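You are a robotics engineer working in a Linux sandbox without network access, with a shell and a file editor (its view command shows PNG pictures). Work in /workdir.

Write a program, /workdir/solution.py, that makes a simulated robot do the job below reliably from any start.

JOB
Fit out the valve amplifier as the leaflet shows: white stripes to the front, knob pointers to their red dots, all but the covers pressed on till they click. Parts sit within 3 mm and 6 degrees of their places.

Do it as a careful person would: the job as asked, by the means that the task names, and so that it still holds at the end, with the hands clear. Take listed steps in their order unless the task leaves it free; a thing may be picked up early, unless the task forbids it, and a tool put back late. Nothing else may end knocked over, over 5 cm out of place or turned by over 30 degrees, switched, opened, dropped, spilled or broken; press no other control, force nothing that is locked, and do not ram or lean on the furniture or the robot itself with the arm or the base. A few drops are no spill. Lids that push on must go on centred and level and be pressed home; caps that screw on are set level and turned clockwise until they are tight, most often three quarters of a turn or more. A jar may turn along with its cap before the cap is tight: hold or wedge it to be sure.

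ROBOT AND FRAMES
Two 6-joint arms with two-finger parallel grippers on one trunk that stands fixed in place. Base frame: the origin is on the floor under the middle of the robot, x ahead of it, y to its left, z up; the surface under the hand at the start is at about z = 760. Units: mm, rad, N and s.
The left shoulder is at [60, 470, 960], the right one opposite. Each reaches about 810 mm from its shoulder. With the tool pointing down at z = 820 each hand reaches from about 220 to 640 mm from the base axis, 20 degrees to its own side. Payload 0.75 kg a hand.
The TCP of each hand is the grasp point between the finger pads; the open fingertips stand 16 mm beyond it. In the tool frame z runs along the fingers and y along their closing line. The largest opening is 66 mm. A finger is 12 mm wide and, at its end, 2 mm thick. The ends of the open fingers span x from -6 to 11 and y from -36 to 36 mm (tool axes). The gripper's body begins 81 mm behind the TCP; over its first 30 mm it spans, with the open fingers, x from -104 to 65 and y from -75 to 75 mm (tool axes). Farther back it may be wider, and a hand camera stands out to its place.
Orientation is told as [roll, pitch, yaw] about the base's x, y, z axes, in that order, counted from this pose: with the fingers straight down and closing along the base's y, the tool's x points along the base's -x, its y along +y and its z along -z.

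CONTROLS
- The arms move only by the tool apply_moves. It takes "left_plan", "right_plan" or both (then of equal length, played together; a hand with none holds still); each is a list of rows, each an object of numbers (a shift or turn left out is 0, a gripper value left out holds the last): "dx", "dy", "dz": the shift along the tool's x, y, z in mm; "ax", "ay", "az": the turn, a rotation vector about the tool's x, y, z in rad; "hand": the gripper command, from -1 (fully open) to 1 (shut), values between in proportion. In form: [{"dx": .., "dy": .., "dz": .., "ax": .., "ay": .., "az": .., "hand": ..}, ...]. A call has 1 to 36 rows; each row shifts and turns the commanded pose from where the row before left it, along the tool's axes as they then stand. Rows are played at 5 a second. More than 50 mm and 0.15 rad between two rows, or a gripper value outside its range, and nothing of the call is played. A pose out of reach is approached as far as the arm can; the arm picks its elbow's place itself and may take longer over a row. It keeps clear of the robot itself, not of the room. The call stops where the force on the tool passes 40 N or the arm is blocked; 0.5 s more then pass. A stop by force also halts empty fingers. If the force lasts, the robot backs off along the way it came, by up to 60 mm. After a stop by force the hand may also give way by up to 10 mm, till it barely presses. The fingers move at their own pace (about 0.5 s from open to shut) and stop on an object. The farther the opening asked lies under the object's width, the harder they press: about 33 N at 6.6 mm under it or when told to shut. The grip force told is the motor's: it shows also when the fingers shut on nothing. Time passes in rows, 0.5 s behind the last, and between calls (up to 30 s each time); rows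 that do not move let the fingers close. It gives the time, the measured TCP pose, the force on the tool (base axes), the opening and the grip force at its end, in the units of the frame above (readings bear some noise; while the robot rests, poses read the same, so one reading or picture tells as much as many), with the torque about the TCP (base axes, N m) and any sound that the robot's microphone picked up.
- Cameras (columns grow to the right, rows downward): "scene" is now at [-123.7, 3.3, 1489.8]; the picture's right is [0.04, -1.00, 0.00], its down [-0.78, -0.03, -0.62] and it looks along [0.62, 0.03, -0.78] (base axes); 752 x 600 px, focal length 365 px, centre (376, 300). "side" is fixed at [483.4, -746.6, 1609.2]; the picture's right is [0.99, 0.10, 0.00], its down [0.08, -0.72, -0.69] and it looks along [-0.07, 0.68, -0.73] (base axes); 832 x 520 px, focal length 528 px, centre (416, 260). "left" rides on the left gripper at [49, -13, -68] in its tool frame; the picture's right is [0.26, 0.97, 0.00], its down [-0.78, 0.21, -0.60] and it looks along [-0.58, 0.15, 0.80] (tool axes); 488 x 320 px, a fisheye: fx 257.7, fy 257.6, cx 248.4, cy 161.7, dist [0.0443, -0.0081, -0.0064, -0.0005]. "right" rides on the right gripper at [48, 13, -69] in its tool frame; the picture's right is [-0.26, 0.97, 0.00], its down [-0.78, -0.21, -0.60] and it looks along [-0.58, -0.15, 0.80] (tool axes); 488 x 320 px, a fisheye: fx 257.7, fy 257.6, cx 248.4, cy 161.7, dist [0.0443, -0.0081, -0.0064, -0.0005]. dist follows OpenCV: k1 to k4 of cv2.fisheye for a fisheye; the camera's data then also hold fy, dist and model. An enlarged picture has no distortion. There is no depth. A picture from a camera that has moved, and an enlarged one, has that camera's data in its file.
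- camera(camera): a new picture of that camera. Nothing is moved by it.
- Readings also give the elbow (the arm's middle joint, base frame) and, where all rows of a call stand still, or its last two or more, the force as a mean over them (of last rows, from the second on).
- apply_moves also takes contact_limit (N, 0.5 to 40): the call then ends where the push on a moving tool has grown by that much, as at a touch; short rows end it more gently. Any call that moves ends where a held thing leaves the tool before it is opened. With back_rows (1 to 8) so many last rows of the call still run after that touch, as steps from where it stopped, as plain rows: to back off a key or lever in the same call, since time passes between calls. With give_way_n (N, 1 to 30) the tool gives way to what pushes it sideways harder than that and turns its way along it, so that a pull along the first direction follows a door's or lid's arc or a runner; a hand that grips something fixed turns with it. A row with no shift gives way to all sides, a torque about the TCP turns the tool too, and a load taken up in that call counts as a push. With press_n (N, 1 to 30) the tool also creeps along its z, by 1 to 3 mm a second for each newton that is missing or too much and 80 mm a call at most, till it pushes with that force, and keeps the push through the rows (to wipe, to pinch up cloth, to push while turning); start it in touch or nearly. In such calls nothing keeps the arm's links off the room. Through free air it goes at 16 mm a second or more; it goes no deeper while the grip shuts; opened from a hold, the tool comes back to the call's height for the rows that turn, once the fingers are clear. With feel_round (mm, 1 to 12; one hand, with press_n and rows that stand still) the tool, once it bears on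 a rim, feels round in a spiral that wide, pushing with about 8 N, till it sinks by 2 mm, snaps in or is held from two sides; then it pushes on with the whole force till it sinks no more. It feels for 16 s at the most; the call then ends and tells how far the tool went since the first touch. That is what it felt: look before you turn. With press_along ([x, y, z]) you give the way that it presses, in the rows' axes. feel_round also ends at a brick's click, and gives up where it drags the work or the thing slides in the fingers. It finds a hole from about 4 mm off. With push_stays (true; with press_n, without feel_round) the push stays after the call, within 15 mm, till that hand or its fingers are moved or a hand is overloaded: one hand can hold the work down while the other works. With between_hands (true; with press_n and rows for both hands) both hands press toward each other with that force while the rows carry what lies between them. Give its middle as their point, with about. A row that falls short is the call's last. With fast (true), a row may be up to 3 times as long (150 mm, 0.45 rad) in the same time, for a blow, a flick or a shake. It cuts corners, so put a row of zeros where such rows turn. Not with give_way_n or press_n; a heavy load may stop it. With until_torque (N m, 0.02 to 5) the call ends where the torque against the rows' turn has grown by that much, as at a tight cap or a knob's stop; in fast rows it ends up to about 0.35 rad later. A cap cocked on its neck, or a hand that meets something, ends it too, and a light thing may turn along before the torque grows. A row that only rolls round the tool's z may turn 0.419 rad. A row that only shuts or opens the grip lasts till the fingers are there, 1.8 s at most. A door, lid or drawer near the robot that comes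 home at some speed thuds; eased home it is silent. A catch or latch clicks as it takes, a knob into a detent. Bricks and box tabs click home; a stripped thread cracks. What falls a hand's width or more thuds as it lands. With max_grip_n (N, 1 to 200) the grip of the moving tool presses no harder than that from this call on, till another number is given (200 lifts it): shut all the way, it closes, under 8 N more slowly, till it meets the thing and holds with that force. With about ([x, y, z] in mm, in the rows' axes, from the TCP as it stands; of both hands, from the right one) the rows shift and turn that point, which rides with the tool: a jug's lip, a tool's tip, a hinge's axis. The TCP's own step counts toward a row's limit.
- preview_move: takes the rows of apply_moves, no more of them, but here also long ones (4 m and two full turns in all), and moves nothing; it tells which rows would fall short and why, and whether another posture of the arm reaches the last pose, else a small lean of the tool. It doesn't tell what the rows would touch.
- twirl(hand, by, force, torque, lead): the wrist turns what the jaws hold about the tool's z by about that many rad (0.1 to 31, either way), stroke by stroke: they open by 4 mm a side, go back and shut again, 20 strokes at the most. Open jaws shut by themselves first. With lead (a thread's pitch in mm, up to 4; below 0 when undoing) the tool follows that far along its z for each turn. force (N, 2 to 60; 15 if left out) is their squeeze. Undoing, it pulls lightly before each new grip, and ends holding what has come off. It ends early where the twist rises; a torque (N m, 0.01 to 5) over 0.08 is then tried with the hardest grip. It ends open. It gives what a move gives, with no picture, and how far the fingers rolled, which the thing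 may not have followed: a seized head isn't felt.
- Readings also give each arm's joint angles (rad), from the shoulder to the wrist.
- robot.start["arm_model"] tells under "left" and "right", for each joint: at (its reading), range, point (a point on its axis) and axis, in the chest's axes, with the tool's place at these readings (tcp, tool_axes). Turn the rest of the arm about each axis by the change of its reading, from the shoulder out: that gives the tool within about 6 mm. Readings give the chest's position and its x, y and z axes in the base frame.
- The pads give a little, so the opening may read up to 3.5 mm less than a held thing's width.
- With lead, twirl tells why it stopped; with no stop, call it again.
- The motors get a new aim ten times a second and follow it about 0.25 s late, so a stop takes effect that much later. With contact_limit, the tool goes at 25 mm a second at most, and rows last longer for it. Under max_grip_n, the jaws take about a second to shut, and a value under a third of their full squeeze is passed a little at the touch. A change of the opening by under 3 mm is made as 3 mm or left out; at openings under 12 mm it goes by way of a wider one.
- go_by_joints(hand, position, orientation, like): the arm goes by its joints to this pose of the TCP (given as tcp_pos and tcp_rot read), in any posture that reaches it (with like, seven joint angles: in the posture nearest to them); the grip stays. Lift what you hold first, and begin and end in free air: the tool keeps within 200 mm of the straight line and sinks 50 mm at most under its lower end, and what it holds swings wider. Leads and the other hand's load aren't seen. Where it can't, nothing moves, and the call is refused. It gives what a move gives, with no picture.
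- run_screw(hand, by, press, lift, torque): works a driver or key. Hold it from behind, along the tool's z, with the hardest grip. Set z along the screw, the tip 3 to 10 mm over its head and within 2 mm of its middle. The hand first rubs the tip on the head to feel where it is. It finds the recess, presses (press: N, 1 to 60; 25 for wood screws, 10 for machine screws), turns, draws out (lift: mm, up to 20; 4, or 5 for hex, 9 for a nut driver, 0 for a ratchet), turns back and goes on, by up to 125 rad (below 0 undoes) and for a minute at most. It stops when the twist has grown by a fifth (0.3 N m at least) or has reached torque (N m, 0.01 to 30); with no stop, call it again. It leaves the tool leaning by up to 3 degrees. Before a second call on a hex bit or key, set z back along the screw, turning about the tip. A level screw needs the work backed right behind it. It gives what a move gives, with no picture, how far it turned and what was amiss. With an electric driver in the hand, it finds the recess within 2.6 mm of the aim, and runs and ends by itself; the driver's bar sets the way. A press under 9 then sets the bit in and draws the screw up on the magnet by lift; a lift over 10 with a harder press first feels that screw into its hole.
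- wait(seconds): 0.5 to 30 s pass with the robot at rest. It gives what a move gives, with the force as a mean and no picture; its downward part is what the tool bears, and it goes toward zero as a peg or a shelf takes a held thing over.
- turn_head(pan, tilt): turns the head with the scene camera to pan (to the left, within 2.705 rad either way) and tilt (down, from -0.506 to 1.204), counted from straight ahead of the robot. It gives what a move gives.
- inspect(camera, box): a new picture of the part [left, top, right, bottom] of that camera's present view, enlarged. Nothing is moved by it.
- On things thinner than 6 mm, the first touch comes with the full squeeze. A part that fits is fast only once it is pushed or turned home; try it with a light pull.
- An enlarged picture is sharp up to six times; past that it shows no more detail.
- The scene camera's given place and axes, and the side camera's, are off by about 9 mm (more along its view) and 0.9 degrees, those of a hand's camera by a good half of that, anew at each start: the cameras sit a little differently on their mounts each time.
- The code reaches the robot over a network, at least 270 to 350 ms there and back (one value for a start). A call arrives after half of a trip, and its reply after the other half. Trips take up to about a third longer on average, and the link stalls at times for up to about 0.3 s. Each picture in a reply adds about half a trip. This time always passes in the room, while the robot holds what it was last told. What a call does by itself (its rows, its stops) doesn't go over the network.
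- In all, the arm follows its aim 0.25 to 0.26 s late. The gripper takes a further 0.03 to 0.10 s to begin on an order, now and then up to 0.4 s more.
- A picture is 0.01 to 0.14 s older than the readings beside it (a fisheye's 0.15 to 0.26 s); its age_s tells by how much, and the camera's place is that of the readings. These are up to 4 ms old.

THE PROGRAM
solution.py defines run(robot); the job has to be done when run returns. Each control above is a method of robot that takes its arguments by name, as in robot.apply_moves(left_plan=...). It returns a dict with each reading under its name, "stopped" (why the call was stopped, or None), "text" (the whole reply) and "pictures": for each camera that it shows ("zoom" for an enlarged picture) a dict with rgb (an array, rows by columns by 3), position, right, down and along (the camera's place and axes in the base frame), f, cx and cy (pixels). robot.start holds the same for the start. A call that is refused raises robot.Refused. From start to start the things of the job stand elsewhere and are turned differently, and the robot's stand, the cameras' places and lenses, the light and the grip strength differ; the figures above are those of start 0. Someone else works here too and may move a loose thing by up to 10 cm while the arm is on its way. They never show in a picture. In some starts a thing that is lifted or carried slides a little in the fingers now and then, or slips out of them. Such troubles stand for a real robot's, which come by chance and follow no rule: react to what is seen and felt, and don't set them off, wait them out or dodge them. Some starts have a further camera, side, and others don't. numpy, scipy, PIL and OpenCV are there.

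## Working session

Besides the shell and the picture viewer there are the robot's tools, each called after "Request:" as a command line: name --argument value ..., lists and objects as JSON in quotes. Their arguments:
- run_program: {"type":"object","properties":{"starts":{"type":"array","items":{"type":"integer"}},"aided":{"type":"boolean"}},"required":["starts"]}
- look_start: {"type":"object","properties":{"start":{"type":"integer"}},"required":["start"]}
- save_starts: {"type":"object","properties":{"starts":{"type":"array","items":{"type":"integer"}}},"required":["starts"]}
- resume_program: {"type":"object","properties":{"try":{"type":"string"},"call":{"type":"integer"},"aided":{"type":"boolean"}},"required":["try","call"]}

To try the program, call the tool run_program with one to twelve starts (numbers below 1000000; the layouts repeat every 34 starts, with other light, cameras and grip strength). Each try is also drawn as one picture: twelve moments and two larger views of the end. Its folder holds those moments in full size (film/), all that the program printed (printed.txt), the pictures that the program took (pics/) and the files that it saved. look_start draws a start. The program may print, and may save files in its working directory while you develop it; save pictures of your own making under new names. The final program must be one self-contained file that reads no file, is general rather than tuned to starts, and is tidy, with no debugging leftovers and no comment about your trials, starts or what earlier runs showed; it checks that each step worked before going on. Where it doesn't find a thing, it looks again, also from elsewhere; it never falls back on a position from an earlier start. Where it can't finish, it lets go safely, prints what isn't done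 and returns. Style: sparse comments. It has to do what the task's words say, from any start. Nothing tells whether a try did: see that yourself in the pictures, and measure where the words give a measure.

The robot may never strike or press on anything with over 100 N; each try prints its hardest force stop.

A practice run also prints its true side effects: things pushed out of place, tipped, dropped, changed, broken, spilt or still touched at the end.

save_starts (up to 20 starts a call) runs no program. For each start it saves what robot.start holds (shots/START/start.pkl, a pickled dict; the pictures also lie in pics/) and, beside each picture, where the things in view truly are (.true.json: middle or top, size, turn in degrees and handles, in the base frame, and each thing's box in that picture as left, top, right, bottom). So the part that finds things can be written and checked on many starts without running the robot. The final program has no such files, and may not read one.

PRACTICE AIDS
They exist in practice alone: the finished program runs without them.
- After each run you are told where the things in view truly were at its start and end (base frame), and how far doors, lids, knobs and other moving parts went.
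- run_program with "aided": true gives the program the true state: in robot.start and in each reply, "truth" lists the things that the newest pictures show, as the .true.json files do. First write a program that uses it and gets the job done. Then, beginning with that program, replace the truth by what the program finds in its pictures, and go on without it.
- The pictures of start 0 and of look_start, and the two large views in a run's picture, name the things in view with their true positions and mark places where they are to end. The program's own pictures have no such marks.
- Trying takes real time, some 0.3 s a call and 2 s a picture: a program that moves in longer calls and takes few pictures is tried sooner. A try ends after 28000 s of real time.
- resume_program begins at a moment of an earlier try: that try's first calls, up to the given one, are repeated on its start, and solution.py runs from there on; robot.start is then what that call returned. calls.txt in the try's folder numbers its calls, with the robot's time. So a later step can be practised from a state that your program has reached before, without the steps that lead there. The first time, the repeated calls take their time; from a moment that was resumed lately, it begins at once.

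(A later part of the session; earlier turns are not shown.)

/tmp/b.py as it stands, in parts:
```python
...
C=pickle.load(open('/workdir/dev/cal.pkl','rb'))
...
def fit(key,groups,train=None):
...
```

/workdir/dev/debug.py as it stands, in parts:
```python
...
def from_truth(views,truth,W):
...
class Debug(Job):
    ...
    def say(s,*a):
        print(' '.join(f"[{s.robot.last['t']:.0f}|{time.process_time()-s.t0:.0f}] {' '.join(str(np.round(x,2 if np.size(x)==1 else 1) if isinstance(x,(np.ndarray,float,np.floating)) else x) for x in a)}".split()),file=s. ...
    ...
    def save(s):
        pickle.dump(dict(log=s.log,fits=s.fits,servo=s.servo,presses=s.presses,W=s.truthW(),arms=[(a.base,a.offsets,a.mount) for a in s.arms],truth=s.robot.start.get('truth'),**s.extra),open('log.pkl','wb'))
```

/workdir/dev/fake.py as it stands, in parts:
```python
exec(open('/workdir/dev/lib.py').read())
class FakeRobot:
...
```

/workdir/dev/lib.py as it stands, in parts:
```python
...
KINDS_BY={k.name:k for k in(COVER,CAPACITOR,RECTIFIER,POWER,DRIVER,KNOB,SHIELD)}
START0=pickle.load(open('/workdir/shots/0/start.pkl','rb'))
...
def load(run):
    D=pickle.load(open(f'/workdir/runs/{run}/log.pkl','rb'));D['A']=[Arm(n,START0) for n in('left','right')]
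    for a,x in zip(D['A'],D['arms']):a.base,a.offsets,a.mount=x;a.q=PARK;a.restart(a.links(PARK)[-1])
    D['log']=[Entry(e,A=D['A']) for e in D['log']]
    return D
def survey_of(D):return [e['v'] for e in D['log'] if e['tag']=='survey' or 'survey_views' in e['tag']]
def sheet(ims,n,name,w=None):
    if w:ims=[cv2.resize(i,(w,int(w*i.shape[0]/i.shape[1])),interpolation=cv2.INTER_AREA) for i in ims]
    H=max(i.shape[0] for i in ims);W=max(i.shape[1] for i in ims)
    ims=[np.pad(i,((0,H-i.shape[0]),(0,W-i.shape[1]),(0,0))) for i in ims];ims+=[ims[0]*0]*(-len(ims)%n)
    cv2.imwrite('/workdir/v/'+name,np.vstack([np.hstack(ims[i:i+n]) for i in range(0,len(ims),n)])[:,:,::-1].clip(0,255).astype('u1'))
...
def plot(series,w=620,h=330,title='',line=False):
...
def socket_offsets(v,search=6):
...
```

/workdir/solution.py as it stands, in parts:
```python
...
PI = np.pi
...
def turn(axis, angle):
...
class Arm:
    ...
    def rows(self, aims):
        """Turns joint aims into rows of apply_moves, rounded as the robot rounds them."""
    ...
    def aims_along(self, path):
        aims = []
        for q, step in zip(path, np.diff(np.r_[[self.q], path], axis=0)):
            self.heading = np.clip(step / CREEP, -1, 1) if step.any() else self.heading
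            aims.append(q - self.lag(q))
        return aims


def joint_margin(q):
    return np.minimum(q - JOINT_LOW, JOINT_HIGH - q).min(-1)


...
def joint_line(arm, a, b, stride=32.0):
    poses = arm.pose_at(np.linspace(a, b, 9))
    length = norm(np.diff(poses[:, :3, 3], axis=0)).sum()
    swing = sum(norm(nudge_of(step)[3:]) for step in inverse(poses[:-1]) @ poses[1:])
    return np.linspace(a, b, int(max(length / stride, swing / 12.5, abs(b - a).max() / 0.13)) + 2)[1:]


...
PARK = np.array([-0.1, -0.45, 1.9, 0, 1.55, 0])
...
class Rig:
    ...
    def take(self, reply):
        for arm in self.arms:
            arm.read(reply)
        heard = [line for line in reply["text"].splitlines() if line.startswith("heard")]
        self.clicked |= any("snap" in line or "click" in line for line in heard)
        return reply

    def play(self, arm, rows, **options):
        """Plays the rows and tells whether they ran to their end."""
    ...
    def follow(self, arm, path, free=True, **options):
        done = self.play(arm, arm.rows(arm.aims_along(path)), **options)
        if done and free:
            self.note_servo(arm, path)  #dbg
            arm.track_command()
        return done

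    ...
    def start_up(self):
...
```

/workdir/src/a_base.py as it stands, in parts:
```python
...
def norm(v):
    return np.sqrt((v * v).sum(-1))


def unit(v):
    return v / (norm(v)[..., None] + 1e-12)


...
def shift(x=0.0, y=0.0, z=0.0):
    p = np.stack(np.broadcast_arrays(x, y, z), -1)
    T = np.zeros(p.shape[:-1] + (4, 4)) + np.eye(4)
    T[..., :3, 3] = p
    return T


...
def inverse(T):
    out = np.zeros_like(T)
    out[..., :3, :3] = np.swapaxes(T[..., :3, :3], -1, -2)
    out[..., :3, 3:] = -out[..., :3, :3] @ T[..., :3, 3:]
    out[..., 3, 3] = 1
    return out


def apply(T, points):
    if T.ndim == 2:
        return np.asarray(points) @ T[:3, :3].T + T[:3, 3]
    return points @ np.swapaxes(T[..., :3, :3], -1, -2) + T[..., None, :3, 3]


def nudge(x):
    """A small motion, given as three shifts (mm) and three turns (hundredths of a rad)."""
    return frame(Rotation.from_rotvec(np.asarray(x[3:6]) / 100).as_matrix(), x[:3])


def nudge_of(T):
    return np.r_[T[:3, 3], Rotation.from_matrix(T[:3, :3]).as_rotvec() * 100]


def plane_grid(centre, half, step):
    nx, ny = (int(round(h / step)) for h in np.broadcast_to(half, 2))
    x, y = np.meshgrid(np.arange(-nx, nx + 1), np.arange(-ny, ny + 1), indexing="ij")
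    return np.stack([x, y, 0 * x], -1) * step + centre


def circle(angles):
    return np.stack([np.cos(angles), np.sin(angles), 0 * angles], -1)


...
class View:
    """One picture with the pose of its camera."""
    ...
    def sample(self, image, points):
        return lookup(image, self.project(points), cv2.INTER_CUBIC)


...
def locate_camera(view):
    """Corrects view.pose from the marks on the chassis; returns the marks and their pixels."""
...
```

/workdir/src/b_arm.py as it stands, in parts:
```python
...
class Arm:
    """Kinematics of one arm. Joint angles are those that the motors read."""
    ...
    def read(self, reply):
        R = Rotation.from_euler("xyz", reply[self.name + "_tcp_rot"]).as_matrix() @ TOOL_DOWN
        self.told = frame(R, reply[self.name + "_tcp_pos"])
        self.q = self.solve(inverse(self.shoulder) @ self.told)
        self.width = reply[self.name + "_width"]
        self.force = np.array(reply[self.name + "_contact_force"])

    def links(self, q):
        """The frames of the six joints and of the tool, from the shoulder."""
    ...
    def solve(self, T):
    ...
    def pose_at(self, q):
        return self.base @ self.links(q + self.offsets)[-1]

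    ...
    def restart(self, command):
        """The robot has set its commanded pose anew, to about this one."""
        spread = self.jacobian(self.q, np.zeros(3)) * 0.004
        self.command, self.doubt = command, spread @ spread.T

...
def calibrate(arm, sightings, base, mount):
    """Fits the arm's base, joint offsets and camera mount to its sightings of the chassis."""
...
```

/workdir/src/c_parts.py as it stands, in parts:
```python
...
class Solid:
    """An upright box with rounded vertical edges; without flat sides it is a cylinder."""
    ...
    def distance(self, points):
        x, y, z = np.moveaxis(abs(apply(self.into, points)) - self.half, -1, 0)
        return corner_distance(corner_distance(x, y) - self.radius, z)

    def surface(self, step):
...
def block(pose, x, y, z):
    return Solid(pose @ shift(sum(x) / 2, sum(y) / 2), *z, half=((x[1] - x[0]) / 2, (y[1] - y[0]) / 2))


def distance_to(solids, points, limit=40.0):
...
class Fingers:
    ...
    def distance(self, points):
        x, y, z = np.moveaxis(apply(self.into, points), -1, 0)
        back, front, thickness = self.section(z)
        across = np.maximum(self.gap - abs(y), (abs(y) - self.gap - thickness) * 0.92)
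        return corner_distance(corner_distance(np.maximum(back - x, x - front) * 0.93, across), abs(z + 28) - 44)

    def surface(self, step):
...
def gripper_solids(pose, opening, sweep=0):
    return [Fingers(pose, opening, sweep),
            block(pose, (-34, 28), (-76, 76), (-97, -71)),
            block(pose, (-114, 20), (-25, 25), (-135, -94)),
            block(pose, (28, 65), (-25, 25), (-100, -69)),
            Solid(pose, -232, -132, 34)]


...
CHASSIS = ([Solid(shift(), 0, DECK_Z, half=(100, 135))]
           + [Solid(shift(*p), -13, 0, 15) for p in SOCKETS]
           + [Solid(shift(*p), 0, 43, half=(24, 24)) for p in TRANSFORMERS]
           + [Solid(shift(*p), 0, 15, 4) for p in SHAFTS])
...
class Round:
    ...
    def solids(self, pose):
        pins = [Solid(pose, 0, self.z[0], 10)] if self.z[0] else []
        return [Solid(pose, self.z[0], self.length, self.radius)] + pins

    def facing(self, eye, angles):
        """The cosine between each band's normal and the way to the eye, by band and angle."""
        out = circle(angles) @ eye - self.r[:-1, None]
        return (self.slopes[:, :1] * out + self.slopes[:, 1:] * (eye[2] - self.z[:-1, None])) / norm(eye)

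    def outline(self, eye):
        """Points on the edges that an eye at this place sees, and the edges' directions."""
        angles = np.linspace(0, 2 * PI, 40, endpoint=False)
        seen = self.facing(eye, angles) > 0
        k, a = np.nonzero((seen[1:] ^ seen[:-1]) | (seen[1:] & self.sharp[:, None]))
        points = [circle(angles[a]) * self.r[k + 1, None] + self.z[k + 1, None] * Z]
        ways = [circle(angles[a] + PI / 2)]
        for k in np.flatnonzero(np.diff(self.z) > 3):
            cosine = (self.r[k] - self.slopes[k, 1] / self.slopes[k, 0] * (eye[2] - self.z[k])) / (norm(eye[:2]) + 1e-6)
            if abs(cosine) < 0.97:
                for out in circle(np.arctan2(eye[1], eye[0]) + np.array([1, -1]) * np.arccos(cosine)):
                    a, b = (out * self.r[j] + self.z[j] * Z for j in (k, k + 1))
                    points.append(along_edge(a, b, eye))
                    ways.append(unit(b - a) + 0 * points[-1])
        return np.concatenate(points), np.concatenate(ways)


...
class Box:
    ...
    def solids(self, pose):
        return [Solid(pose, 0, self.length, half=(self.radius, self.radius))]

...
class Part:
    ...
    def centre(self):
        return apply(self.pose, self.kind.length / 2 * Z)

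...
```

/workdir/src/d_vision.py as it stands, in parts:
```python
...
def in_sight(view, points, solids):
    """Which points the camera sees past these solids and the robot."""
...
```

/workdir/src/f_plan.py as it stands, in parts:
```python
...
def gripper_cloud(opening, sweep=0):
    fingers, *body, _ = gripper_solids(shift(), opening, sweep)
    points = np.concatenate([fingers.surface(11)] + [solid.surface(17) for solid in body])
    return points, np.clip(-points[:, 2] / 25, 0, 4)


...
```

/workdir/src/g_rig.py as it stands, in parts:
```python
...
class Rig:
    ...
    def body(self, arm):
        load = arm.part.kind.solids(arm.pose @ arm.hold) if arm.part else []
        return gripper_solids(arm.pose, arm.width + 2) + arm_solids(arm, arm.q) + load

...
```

```bash
cd /workdir
cat >> dev/lib.py <<'E'
def recal(D):
    "old logs: take joint angles from the pictures' told poses and calibrate again"
    for k,a in enumerate(D['A']):
        E=[e for e in D['log'] if e['cam']==a.name]
        M=np.array([inverse(a.shoulder@a.links(e['qs'][k])[-1])@e['v'].told for e in E]);m=M[0]@nudge(np.median([nudge_of(inverse(M[0])@x) for x in M],0));S=[]
        for e in E:
            e['q2']=a.solve(inverse(a.shoulder)@e['v'].told@inverse(m))
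            if (e['tag']=='cal' or 'calibrate_arm' in e['tag']) and (mk:=locate_camera(e['v'])):S.append((e['q2'],e['v'],*mk))
        a.res=calibrate(a,S,shift(*a.base[:2,3],199.9),m)
        for e in E:
            T=a.pose_at(e['q2']);e['v'].pose=T@a.mount;e['v'].robot=gripper_solids(T,e['widths'][k]+2)[:1]
E
cat > /tmp/c.py <<'E'
__name__='x';exec(open('/tmp/b.py').read())
for c in C.values():
    for s in c['S']:s['q']=s['q2']
B=['base','off','mount']
print('cal only',*[np.percentile(fit(k,B,range(8))[0],[50,90]) for k in C])
for r in('021_start0','021_start1','021_start12'):
    D=load(r);recal(D)
    for a in D['A']:
        o=[norm(np.median([x[1] for x in s],0)) for e in D['log'] if e['cam']==a.name and 'calibrate_arm' not in e['tag'] and (s:=socket_offsets(e['v']))]
        print(r,a.name,round(a.res,2),np.median(o).round(1),np.max(o).round(1))
E
python3 /tmp/c.py
```

```text
cal only [0.31 0.61] [0.4  0.81] [0.61 1.18] [0.5  1.05]
021_start0 left 1.48 0.6 1.1
021_start0 right 2.3 0.8 1.1
021_start1 left 1.31 0.8 2.9
021_start1 right 1.95 0.9 1.3
021_start12 left 1.47 0.8 1.9
021_start12 right 1.55 0.4 0.6
```

```bash
cd /workdir && cat > dev/e13.py <<'E'
def run(robot):
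    s=Debug(robot);s.extra=dict(prev=[],settle=[])
    try:
        s.start_up();rng=s.rng
        for arm in s.arms:
            n=0
            while n<200:
                T=shift(400,arm.side*rng.uniform(-50,520),rng.uniform(780,1000) if n%2 else 790)@turn(2,rng.uniform(-PI,PI))@turn(1,PI-rng.uniform(0,1.2))@turn(2,rng.uniform(-PI,PI))
                T=inverse(arm.shoulder)@T;q=arm.solve(T)
                if joint_margin(q)<0.1 or joint_margin(arm.solve(shift(-130)@T))<0:continue
                c=arm.command;rows=[]
                for G in [*arm.links(np.linspace(arm.q,q,5)[1:])[-1]]+[shift(-12*i)@T for i in range(1,26)]:
                    w=nudge_of(inverse(c)@G);c=G;rows.append(dict(zip(("dx","dy","dz","ax","ay","az"),(w/[1,1,1,100,100,100]).tolist())))
                try:r=robot.preview_move(**{arm.name+'_plan':rows})
                except robot.Refused:continue
                s.extra['prev'].append((arm.name,arm.shoulder@T,r['text']));n+=1
            for i in range(40):
                q=arm.q+rng.normal(size=6)*(.3 if i%2 else .03);q=np.clip(q,PARK-.4,PARK+[.4,.4,.1,.4,.4,.4])
                s.follow(arm,joint_line(arm,arm.q,q,32 if i%2 else 6),free=False) if i%4<2 else s.play(arm,arm.rows(arm.aims_along(joint_line(arm,arm.q,q,32 if i%2 else 6)))+[{},{}])
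                Q=[arm.q]
                for _ in range(2):s.take(robot.wait(seconds=.5));Q.append(arm.q)
                s.extra['settle'].append((i%4,np.array(Q),q))
    except Exception:s.say(traceback.format_exc());raise
    finally:s.save()
E
cat src/*.py dev/debug.py dev/e13.py > solution.py
```

```text
(no output)
```

Request:
run_program --starts '[0]' --aided true

```text
start 0: the program ran to its end; ended at 629 s after 696 calls; force stops 0; side effects: none; picture: runs/023_start0/film.png
truly, at the start (base frame, mm): transformer cover middle [468.0, -145.0, 792.0], turned -88.0 degrees; transformer cover middle [473.0, -255.0, 792.0], turned -88.0 degrees; power valve middle [276.0, 414.0, 811.0], turned -82.0 degrees; power valve middle [379.0, 355.0, 811.0], turned -82.0 degrees; power valve middle [389.0, 284.0, 811.0], turned -82.0 degrees; power valve middle [473.0, 368.0, 811.0], turned -82.0 degrees; driver valve middle [295.0, 271.0, 799.0], turned -82.0 degrees; driver valve middle [370.0, 427.0, 799.0], turned -82.0 degrees; rectifier valve middle [483.0, 297.0, 817.0], turned -82.0 degrees; capacitor middle [251.0, 337.0, 783.0], turned -51.0 degrees; capacitor middle [320.0, 346.0, 783.0], turned 100.0 degrees; valve shield middle [362.0, -170.0, 786.0], turned -157.0 degrees; valve shield middle [373.0, -318.0, 786.0], turned 60.0 degrees; amplifier knob middle [296.0, -140.0, 776.0], turned -107.0 degrees; amplifier knob middle [286.0, -208.0, 776.0], turned -88.0 degrees; amplifier knob middle [289.0, -278.0, 776.0], turned -88.0 degrees
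truly, at the end (base frame, mm): transformer cover middle [468.0, -145.0, 792.0], turned -88.0 degrees; transformer cover middle [473.0, -255.0, 792.0], turned -88.0 degrees; power valve middle [276.0, 414.0, 811.0], turned -82.0 degrees; power valve middle [379.0, 355.0, 811.0], turned -82.0 degrees; power valve middle [389.0, 284.0, 811.0], turned -82.0 degrees; power valve middle [473.0, 368.0, 811.0], turned -82.0 degrees; driver valve middle [295.0, 271.0, 799.0], turned -82.0 degrees; driver valve middle [370.0, 427.0, 799.0], turned -82.0 degrees; rectifier valve middle [483.0, 297.0, 817.0], turned -82.0 degrees; capacitor middle [251.0, 337.0, 783.0], turned -51.0 degrees; capacitor middle [320.0, 346.0, 783.0], turned 100.0 degrees; valve shield middle [362.0, -170.0, 786.0], turned -157.0 degrees; valve shield middle [373.0, -318.0, 786.0], turned 60.0 degrees; amplifier knob middle [296.0, -140.0, 776.0], turned -107.0 degrees; amplifier knob middle [286.0, -208.0, 776.0], turned -88.0 degrees; amplifier knob middle [289.0, -278.0, 776.0], turned -88.0 degrees
```

```bash
cd /workdir && cat > /tmp/a.py <<'E'
exec(open('/workdir/dev/lib.py').read())
import re,collections
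D=load('023_start0')
for m in range(4):
    Q=np.array([x[1] for x in D['settle'] if x[0]==m]);print(m,np.sqrt(((Q[:,0]-Q[:,2])**2).mean(0))*1e3,np.sqrt(((Q[:,1]-Q[:,2])**2).mean(0))*1e3)
print(D['prev'][0][2][:500])
print(collections.Counter(re.sub(r'\d+','N',m.group(1))[:60] if (m:=re.search(r'\(rows? [\d\-, ]+: ([^;]*)',p[2])) else None for p in D['prev']))
E
python3 /tmp/a.py
```

```text
0 [3.77 0.78 1.32 1.81 1.32 2.97] [0.01 0.07 0.06 0.   0.02 0.01]
1 [8.78 1.05 1.35 5.06 4.15 2.43] [0.14 0.18 0.2  0.21 0.25 0.24]
2 [1.39 0.45 0.36 0.86 0.49 1.43] [0.27 0.27 0.3  0.52 0.43 0.72]
3 [1.33 0.51 0.3  1.49 0.46 2.45] [0. 0. 0. 0. 0. 0.]
left hand would fall short: row 22, 23, 24, 25, 26, 27, 28, 29 (row 22: the arm would meet the robot's body; short by 12.0 mm and 0.0 rad; no clear posture reaches the last pose from here)
Counter({"the arm would meet the robot's body": 312, None: 82, 'joint N at its end (N is at the shoulder)': 6})
```

```bash
cd /workdir && cat > /tmp/a.py <<'E'
exec(open('/workdir/dev/lib.py').read())
import re
D=load('023_start0');A={a.name:a for a in D['A']};H=[]
P=gripper_cloud(66)[0];P=np.r_[P,Solid(shift(),-232,-132,34).surface(15)]
for n,T,txt in D['prev']:
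    m=re.search(r"\(row (\d+): the arm would meet the robot's body; short by ([\d.]+)",txt)
    if m and int(m[1])>5:
        G=shift(-12*(int(m[1])-4)+float(m[2]))@T;p=apply(G,P);i=p[:,0].argmin();H.append((n,G,p[i],P[i]))
pickle.dump(H,open('/tmp/body.pkl','wb'))
p=np.array([h[2] for h in H]);l=np.array([h[3] for h in H]);g=[l[:,2]>-60,(l[:,2]<=-60)&(l[:,2]>-140)&(l[:,0]>-60),(l[:,2]>-140)&(l[:,0]<=-60),l[:,2]<=-140]
sheet([plot([(p[k,0],p[k,2]) for k in g if k.any()],title='x-z'),plot([(abs(p[k,1]),p[k,0]) for k in g if k.any()],title='y-x')],2,'a.png')
E
python3 /tmp/a.py
```

```text
(no output)
```

View /workdir/v/a.png

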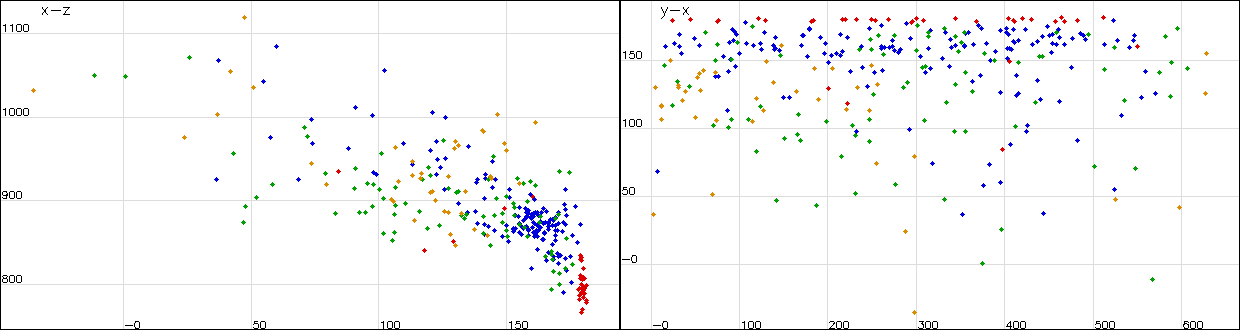

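```bash
cd /workdir && cat > /tmp/a.py <<'E'
exec(open('/workdir/dev/lib.py').read())
H=pickle.load(open('/tmp/body.pkl','rb'));P,M=gripper_cloud(66);W=Solid(shift(),-232,-132,34).surface(15);P=np.r_[P,W];M=np.r_[M,np.zeros(len(W))+16]
for top in(835,845,855,865):
    S=[block(shift(),(-300,180),(-570,570),(0,top))]
    d=np.array([(distance_to(S,apply(h[1],P),200.)-M).min() for h in H]);print(top,np.percentile(d,[1,10,25,50,60,70,80,90]))
S=[block(shift(),(-300,180),(-570,570),(0,855))];d=np.array([(distance_to(S,apply(h[1],P),200.)-M).min() for h in H])
R=[h for h,x in zip(H,d) if x>3]
a=np.array([[abs(h[1][1,3]),h[1][2,3],h[2][0],min(norm((apply(h[1],P)-[60,470*s,0])[:,:2]).min() for s in(1,-1)),x] for h,x in zip(H,d) if x>3])
sheet([plot([(a[:,0],a[:,3])],title='y - dist to shoulder axis'),plot([(a[:,0],a[:,2])],title='y - minx'),plot([(a[:,0],a[:,4])],title='y - d')],3,'a.png')
E
python3 /tmp/a.py
```

```text
835 [-19.1  -11.64  -6.19  -2.13  -1.37  -0.73   0.52  15.49]
845 [-23.05 -15.12  -9.41  -4.96  -3.9   -2.39  -0.31   7.82]
855 [-29.05 -18.92 -13.45  -7.14  -5.82  -4.09  -0.95   2.93]
865 [-35.28 -23.34 -16.22  -9.66  -7.64  -4.94  -1.54   1.4 ]
```

View /workdir/v/a.png

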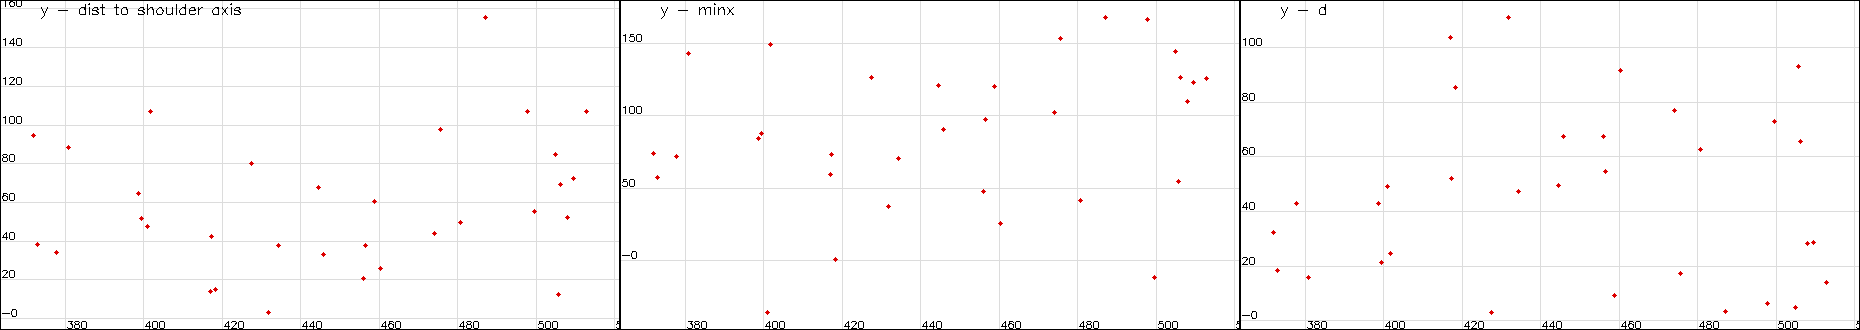

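```bash
cd /workdir
cat > /tmp/a.py <<'E'
exec(open('/workdir/dev/lib.py').read())
os.makedirs('/workdir/sv',exist_ok=True);ims=[]
for r in ['010_start28','010_start31','011_start3','011_start10','011_start32']+[os.path.basename(x) for x in sorted(glob.glob('/workdir/runs/015_*')+glob.glob('/workdir/runs/021_*'))]:
    D=load(r);recal(D);V=survey_of(D);th=[e['truth'] for e in D['log'] if e['cam']=='scene' and e['truth'] and len(e['truth'])>=16][0]
    P=from_truth(V,th,D['W'])
    pickle.dump(dict(views=[({k:x for k,x in e['pic'].items() if k!='rgb' or 'jpg' not in e['pic']},e['v'].pose,e['cam'],e['v'].robot) for e in D['log'] if 'v' in e and e['v'] in V],parts=[(p.kind.name,p.pose,p.keyed,p.share,p.truth) for p in P],arms=[(a.base,a.offsets,a.mount) for a in D['A']]),open(f"/workdir/sv/{r.split('start')[1]}.pkl",'wb'))
    print(r,len(V),np.round([min(p.share for p in P),np.mean([p.share for p in P])],2),end=' | ');ims+=[V[0].rgb]
sheet(ims,7,'a.png',280)
E
python3 /tmp/a.py; cat >> dev/lib.py <<'E'
def sv(n):
    S=pickle.load(open(f'/workdir/sv/{n}.pkl','rb'));V=[]
    for pic,pose,cam,robot in S['views']:
        if 'jpg' in pic:pic['rgb']=cv2.imdecode(pic['jpg'],1)
        v=View(pic);v.pose,v.camera,v.robot=pose,cam,robot;V.append(v)
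    P=[]
    for name,pose,keyed,share,truth in S['parts']:p=Part(KINDS_BY[name],pose);p.keyed,p.share,p.truth=keyed,share,truth;P.append(p)
    A=[Arm(n,START0) for n in('left','right')]
    for a,x in zip(A,S['arms']):a.base,a.offsets,a.mount=x;a.q=PARK;a.restart(a.links(PARK)[-1])
    return V,P,A
SV=sorted(int(os.path.basename(f)[:-4]) for f in glob.glob('/workdir/sv/*.pkl'))
E
```

```text
010_start28 12 [0.04 0.1 ] | 010_start31 12 [0.06 0.11] | 011_start3 13 [0.37 0.51] | 011_start10 11 [0.37 0.54] | 011_start32 13 [0.38 0.51] | 015_start23 11 [0.37 0.52] | 015_start37 13 [0.09 0.4 ] | 015_start4 13 [0.42 0.51] | 015_start44 11 [0.31 0.51] | 015_start7 12 [0.34 0.51] | 015_start9 13 [0.39 0.49] | 021_start0 12 [0.38 0.49] | 021_start1 13 [0.35 0.49] | 021_start12 13 [0.36 0.5 ] | 021_start13 11 [0.38 0.52] | 021_start2 12 [0.37 0.49] | 021_start5 12 [0.38 0.52] | 021_start6 13 [0.32 0.5 ] | 021_start8 13 [0.35 0.47] | 
```

View /workdir/v/a.png

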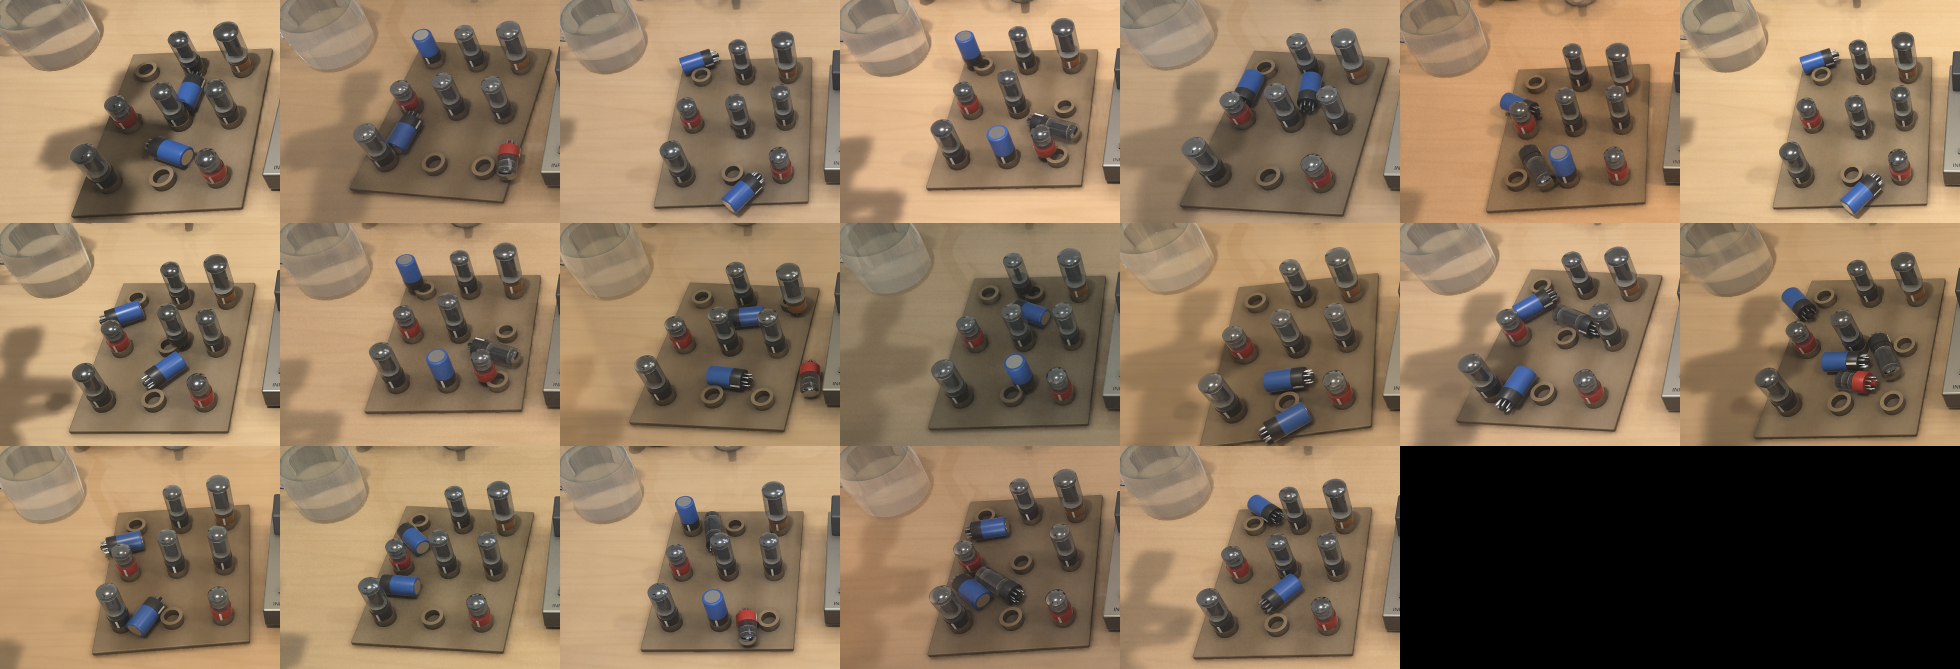

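```bash
cd /workdir && rm sv/28.pkl sv/31.pkl sv/37.pkl && python3 - <<'E'
import re
p='/workdir/src/c_parts.py';s=open(p).read()
s=s.replace('''    def outline(self, eye):
        """Points on the edges''','''    def skin(self, eye):
        """Points on the surface that an eye at this place sees, and their colours."""
        lengths = np.r_[0, np.cumsum(np.hypot(np.diff(self.z), np.diff(self.r)))]
        along = np.arange(2.5, lengths[-1], 4.0)
        band = np.searchsorted(lengths, along) - 1
        z, r = np.interp(along, lengths, self.z), np.interp(along, lengths, self.r)
        angles = np.linspace(0, 2 * PI, 20, endpoint=False)
        k, a = np.nonzero((self.facing(eye, angles)[band] > 0.35) & (r[:, None] > 5))
        return circle(angles[a]) * r[k, None] + z[k, None] * Z, self.colours[band[k]]

    def outline(self, eye):
        """Points on the edges''')
s=s.replace('''    def outline(self, eye):
        half =''','''    def skin(self, eye):
        points = Solid(shift(), 0, self.length, half=(self.radius, self.radius)).surface(9)
        points = points[self.solids(shift())[0].distance(points + 3 * unit(eye - points)) > 1]
        return points, np.full(len(points), "wine")

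    def outline(self, eye):
        half =''')
open(p,'w').write(s)
E
cat > /tmp/a.py <<'E'
exec(open('/workdir/dev/lib.py').read())
import collections
def tones(v):
    L=np.log(cv2.GaussianBlur(v.rgb,(0,0),.8)+8);F=np.dstack([L[...,0]-L[...,1],L[...,2]-L[...,1],L[...,1]])
    g=plane_grid([10,0,4],(130,450),15).reshape(-1,3);g=g[abs(g[:,1])>150];g=g[in_sight(v,g,CHASSIS)]
    g=g[np.argsort(norm(g-v.pose[:3,3]))[:400]];s=v.sample(F,g)
    return F-np.r_[np.median(s[:,:2],0),np.percentile(s[:,2],40)].astype('f4')
S=collections.defaultdict(list)
for n in SV:
    V,P,A=sv(n)
    for v in V:
        F=tones(v);al=CHASSIS+[s for p in P for s in p.solids()]
        for p in P:
            if v.dist is not None and norm(p.centre-v.pose[:3,3])>480:continue
            pts,col=p.kind.skin(apply(inverse(p.pose),v.pose[:3,3]));pts=apply(p.pose,pts);ok=in_sight(v,pts,CHASSIS+[s for q in P if q is not p for s in q.solids()])
            if ok.any():
                for c,f in zip(col[ok],v.sample(F,pts[ok])):S[c].append(f)
        g=plane_grid([10,0,4],(150,450),23).reshape(-1,3);g=g[abs(g[:,1])>150];g=g[in_sight(v,g,al)];S['bg']+=list(v.sample(F,g))
S={k:np.array(x) for k,x in S.items()};pickle.dump(S,open('/tmp/col.pkl','wb'))
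for k,x in S.items():print(k,len(x),np.median(x,0),(np.percentile(x,84,0)-np.percentile(x,16,0))/2)
r=np.random.default_rng(0);sub=lambda k:S[k][r.choice(len(S[k]),500)]
ims=[]
for ks in(('red','blue','bg','brown','wine'),('black','steel','bg','cream'),('glass','dome','bg')):
    ims+=[plot([(x[:,0],x[:,1]) for x in map(sub,ks)],title=str(ks)),plot([(x[:,1]-x[:,0],x[:,2]) for x in map(sub,ks)])]
sheet(ims[::2]+ims[1::2],3,'a.png')
E
python3 /tmp/a.py
```

```text
red 2988 [ 0.42  0.09 -0.57] [0.18 0.04 0.2 ]
glass 27081 [-0.08  0.13 -0.27] [0.05 0.05 0.26]
dome 29885 [-0.12  0.16  0.03] [0.03 0.04 0.22]
black 11492 [-0.09  0.16 -0.55] [0.04 0.06 0.26]
brown 1577 [ 0.13 -0.07 -0.42] [0.06 0.08 0.15]
blue 9416 [-0.38  0.58 -0.11] [0.11 0.09 0.21]
bg 32089 [ 0.   -0.02  0.14] [0.02 0.04 0.34]
cream 14619 [-0.09  0.04  0.54] [0.04 0.04 0.4 ]
wine 17462 [ 0.36  0.11 -0.41] [0.2  0.06 0.28]
steel 24886 [-0.1   0.14  0.25] [0.06 0.07 0.37]
hollow 2282 [-0.09  0.13 -0.48] [0.06 0.09 0.33]
```

View /workdir/v/a.png

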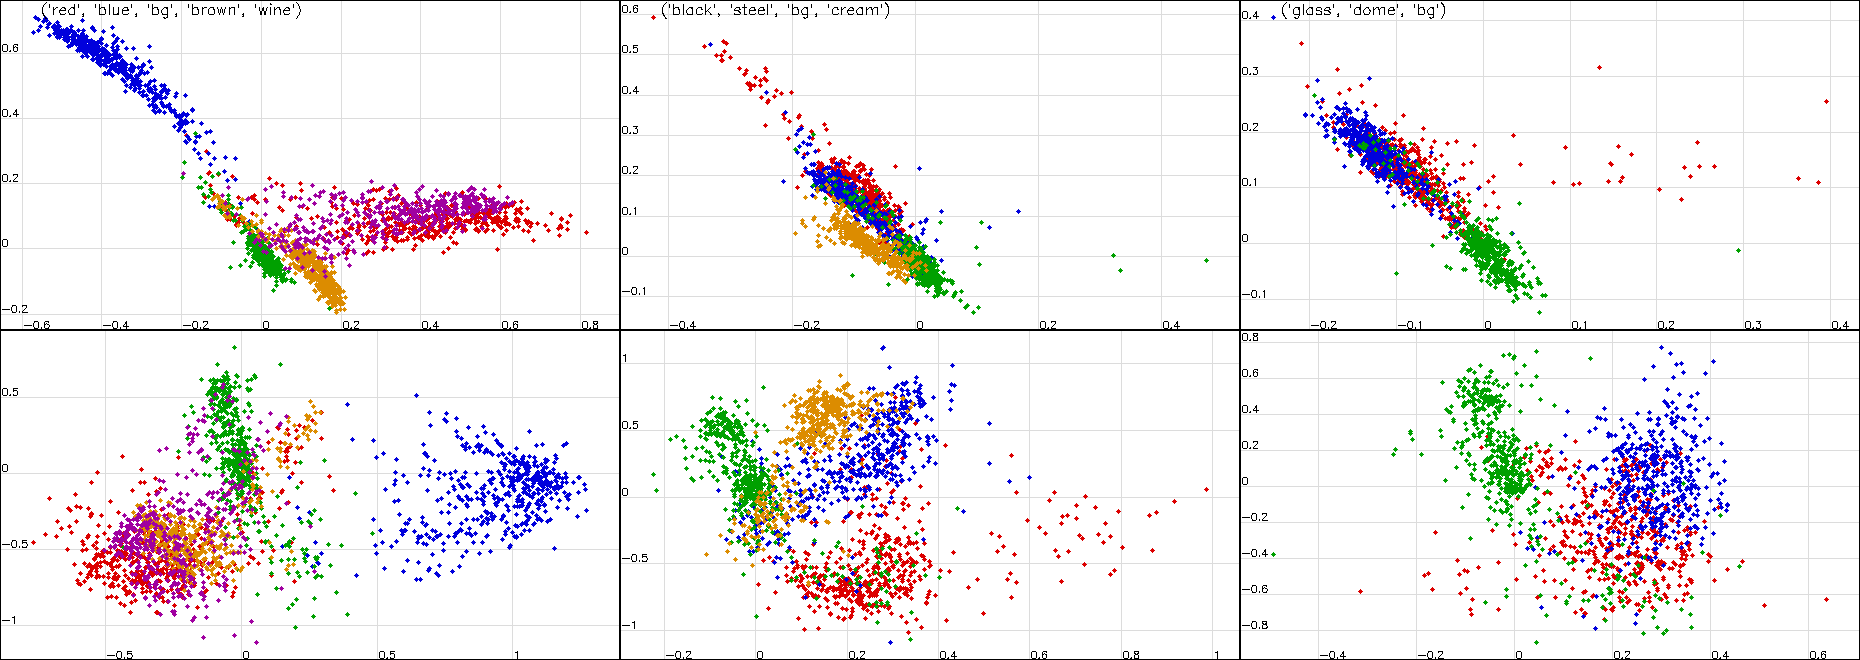

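```bash
cd /workdir && cat > /tmp/a.py <<'E'
exec(open('/workdir/dev/lib.py').read())
ims=[]
for n in(12,5):
    V,P,A=sv(n);g=plane_grid([0,0,8],(190,470),1)
    st=[]
    for v in V:
        ok=in_sight(v,g[::10,::10].reshape(-1,3),CHASSIS+[s for p in P for s in p.solids()]).reshape(g[::10,::10].shape[:2]);ok=cv2.resize(ok*1.,g.shape[1::-1])>.9
        im=v.sample(v.rgb,g);ok&=(norm(g-v.pose[:3,3])<480)|(v.dist is None);im=im/np.median(im[ok&(abs(g[...,1])>150)],0)*110;im[~ok]=np.nan;st.append(im)
    im=np.nan_to_num(np.nanmedian(st,0));ims.append(im[::-1,::-1])
    L=np.log(im[...,1]+10)
    for name,sl in(('left',slice(470+135,None)),('right',slice(0,470-135))):
        best=[]
        for a in np.arange(-4,4.1,.25):
            R=ndimage.rotate(L[:,sl],a,reshape=False,mode='nearest',order=1);dx=np.diff(R,axis=0).clip(-.15,.15).sum(1);dy=np.diff(R,axis=1).clip(-.15,.15).sum(0)
            best.append((np.ptp(dx)+np.ptp(dy),a,dx.argmin()-189.5,dx.argmax()-189.5,g[0,sl,1][dy.argmin()]+.5,g[0,sl,1][dy.argmax()]+.5))
        print(n,name,np.array(max(best)))
    print([p.centre.round(1)[:2] for p in P if p.upright and p.centre[1]>0])
sheet(ims,2,'a.png')
E
python3 /tmp/a.py 2>&1 | grep -v -i warn
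```

```text
  im=np.nan_to_num(np.nanmedian(st,0));ims.append(im[::-1,::-1])
12 left [  94.33    0.   -170.5   141.5   168.5   137.5 ]
12 right [ 114.15   -2.25 -133.5   145.5  -415.5  -184.5 ]
[array([  1.2, 352.2]), array([-94.8, 352.4]), array([  0.8, 279.8]), array([ 96.6, 280.2]), array([ 96.2, 207.9])]
5 left [ 108.04   -0.25 -141.5  -173.5   178.5   137.5 ]
5 right [  95.73    2.   -140.5   139.5  -404.5  -173.5 ]
[array([ -2.5, 360.9]), array([-97.3, 288.5]), array([ 93. , 361.7]), array([-97.8, 360.5]), array([ -2.5, 288.6]), array([ -2.1, 216.4]), array([ 93.2, 217.4])]
```

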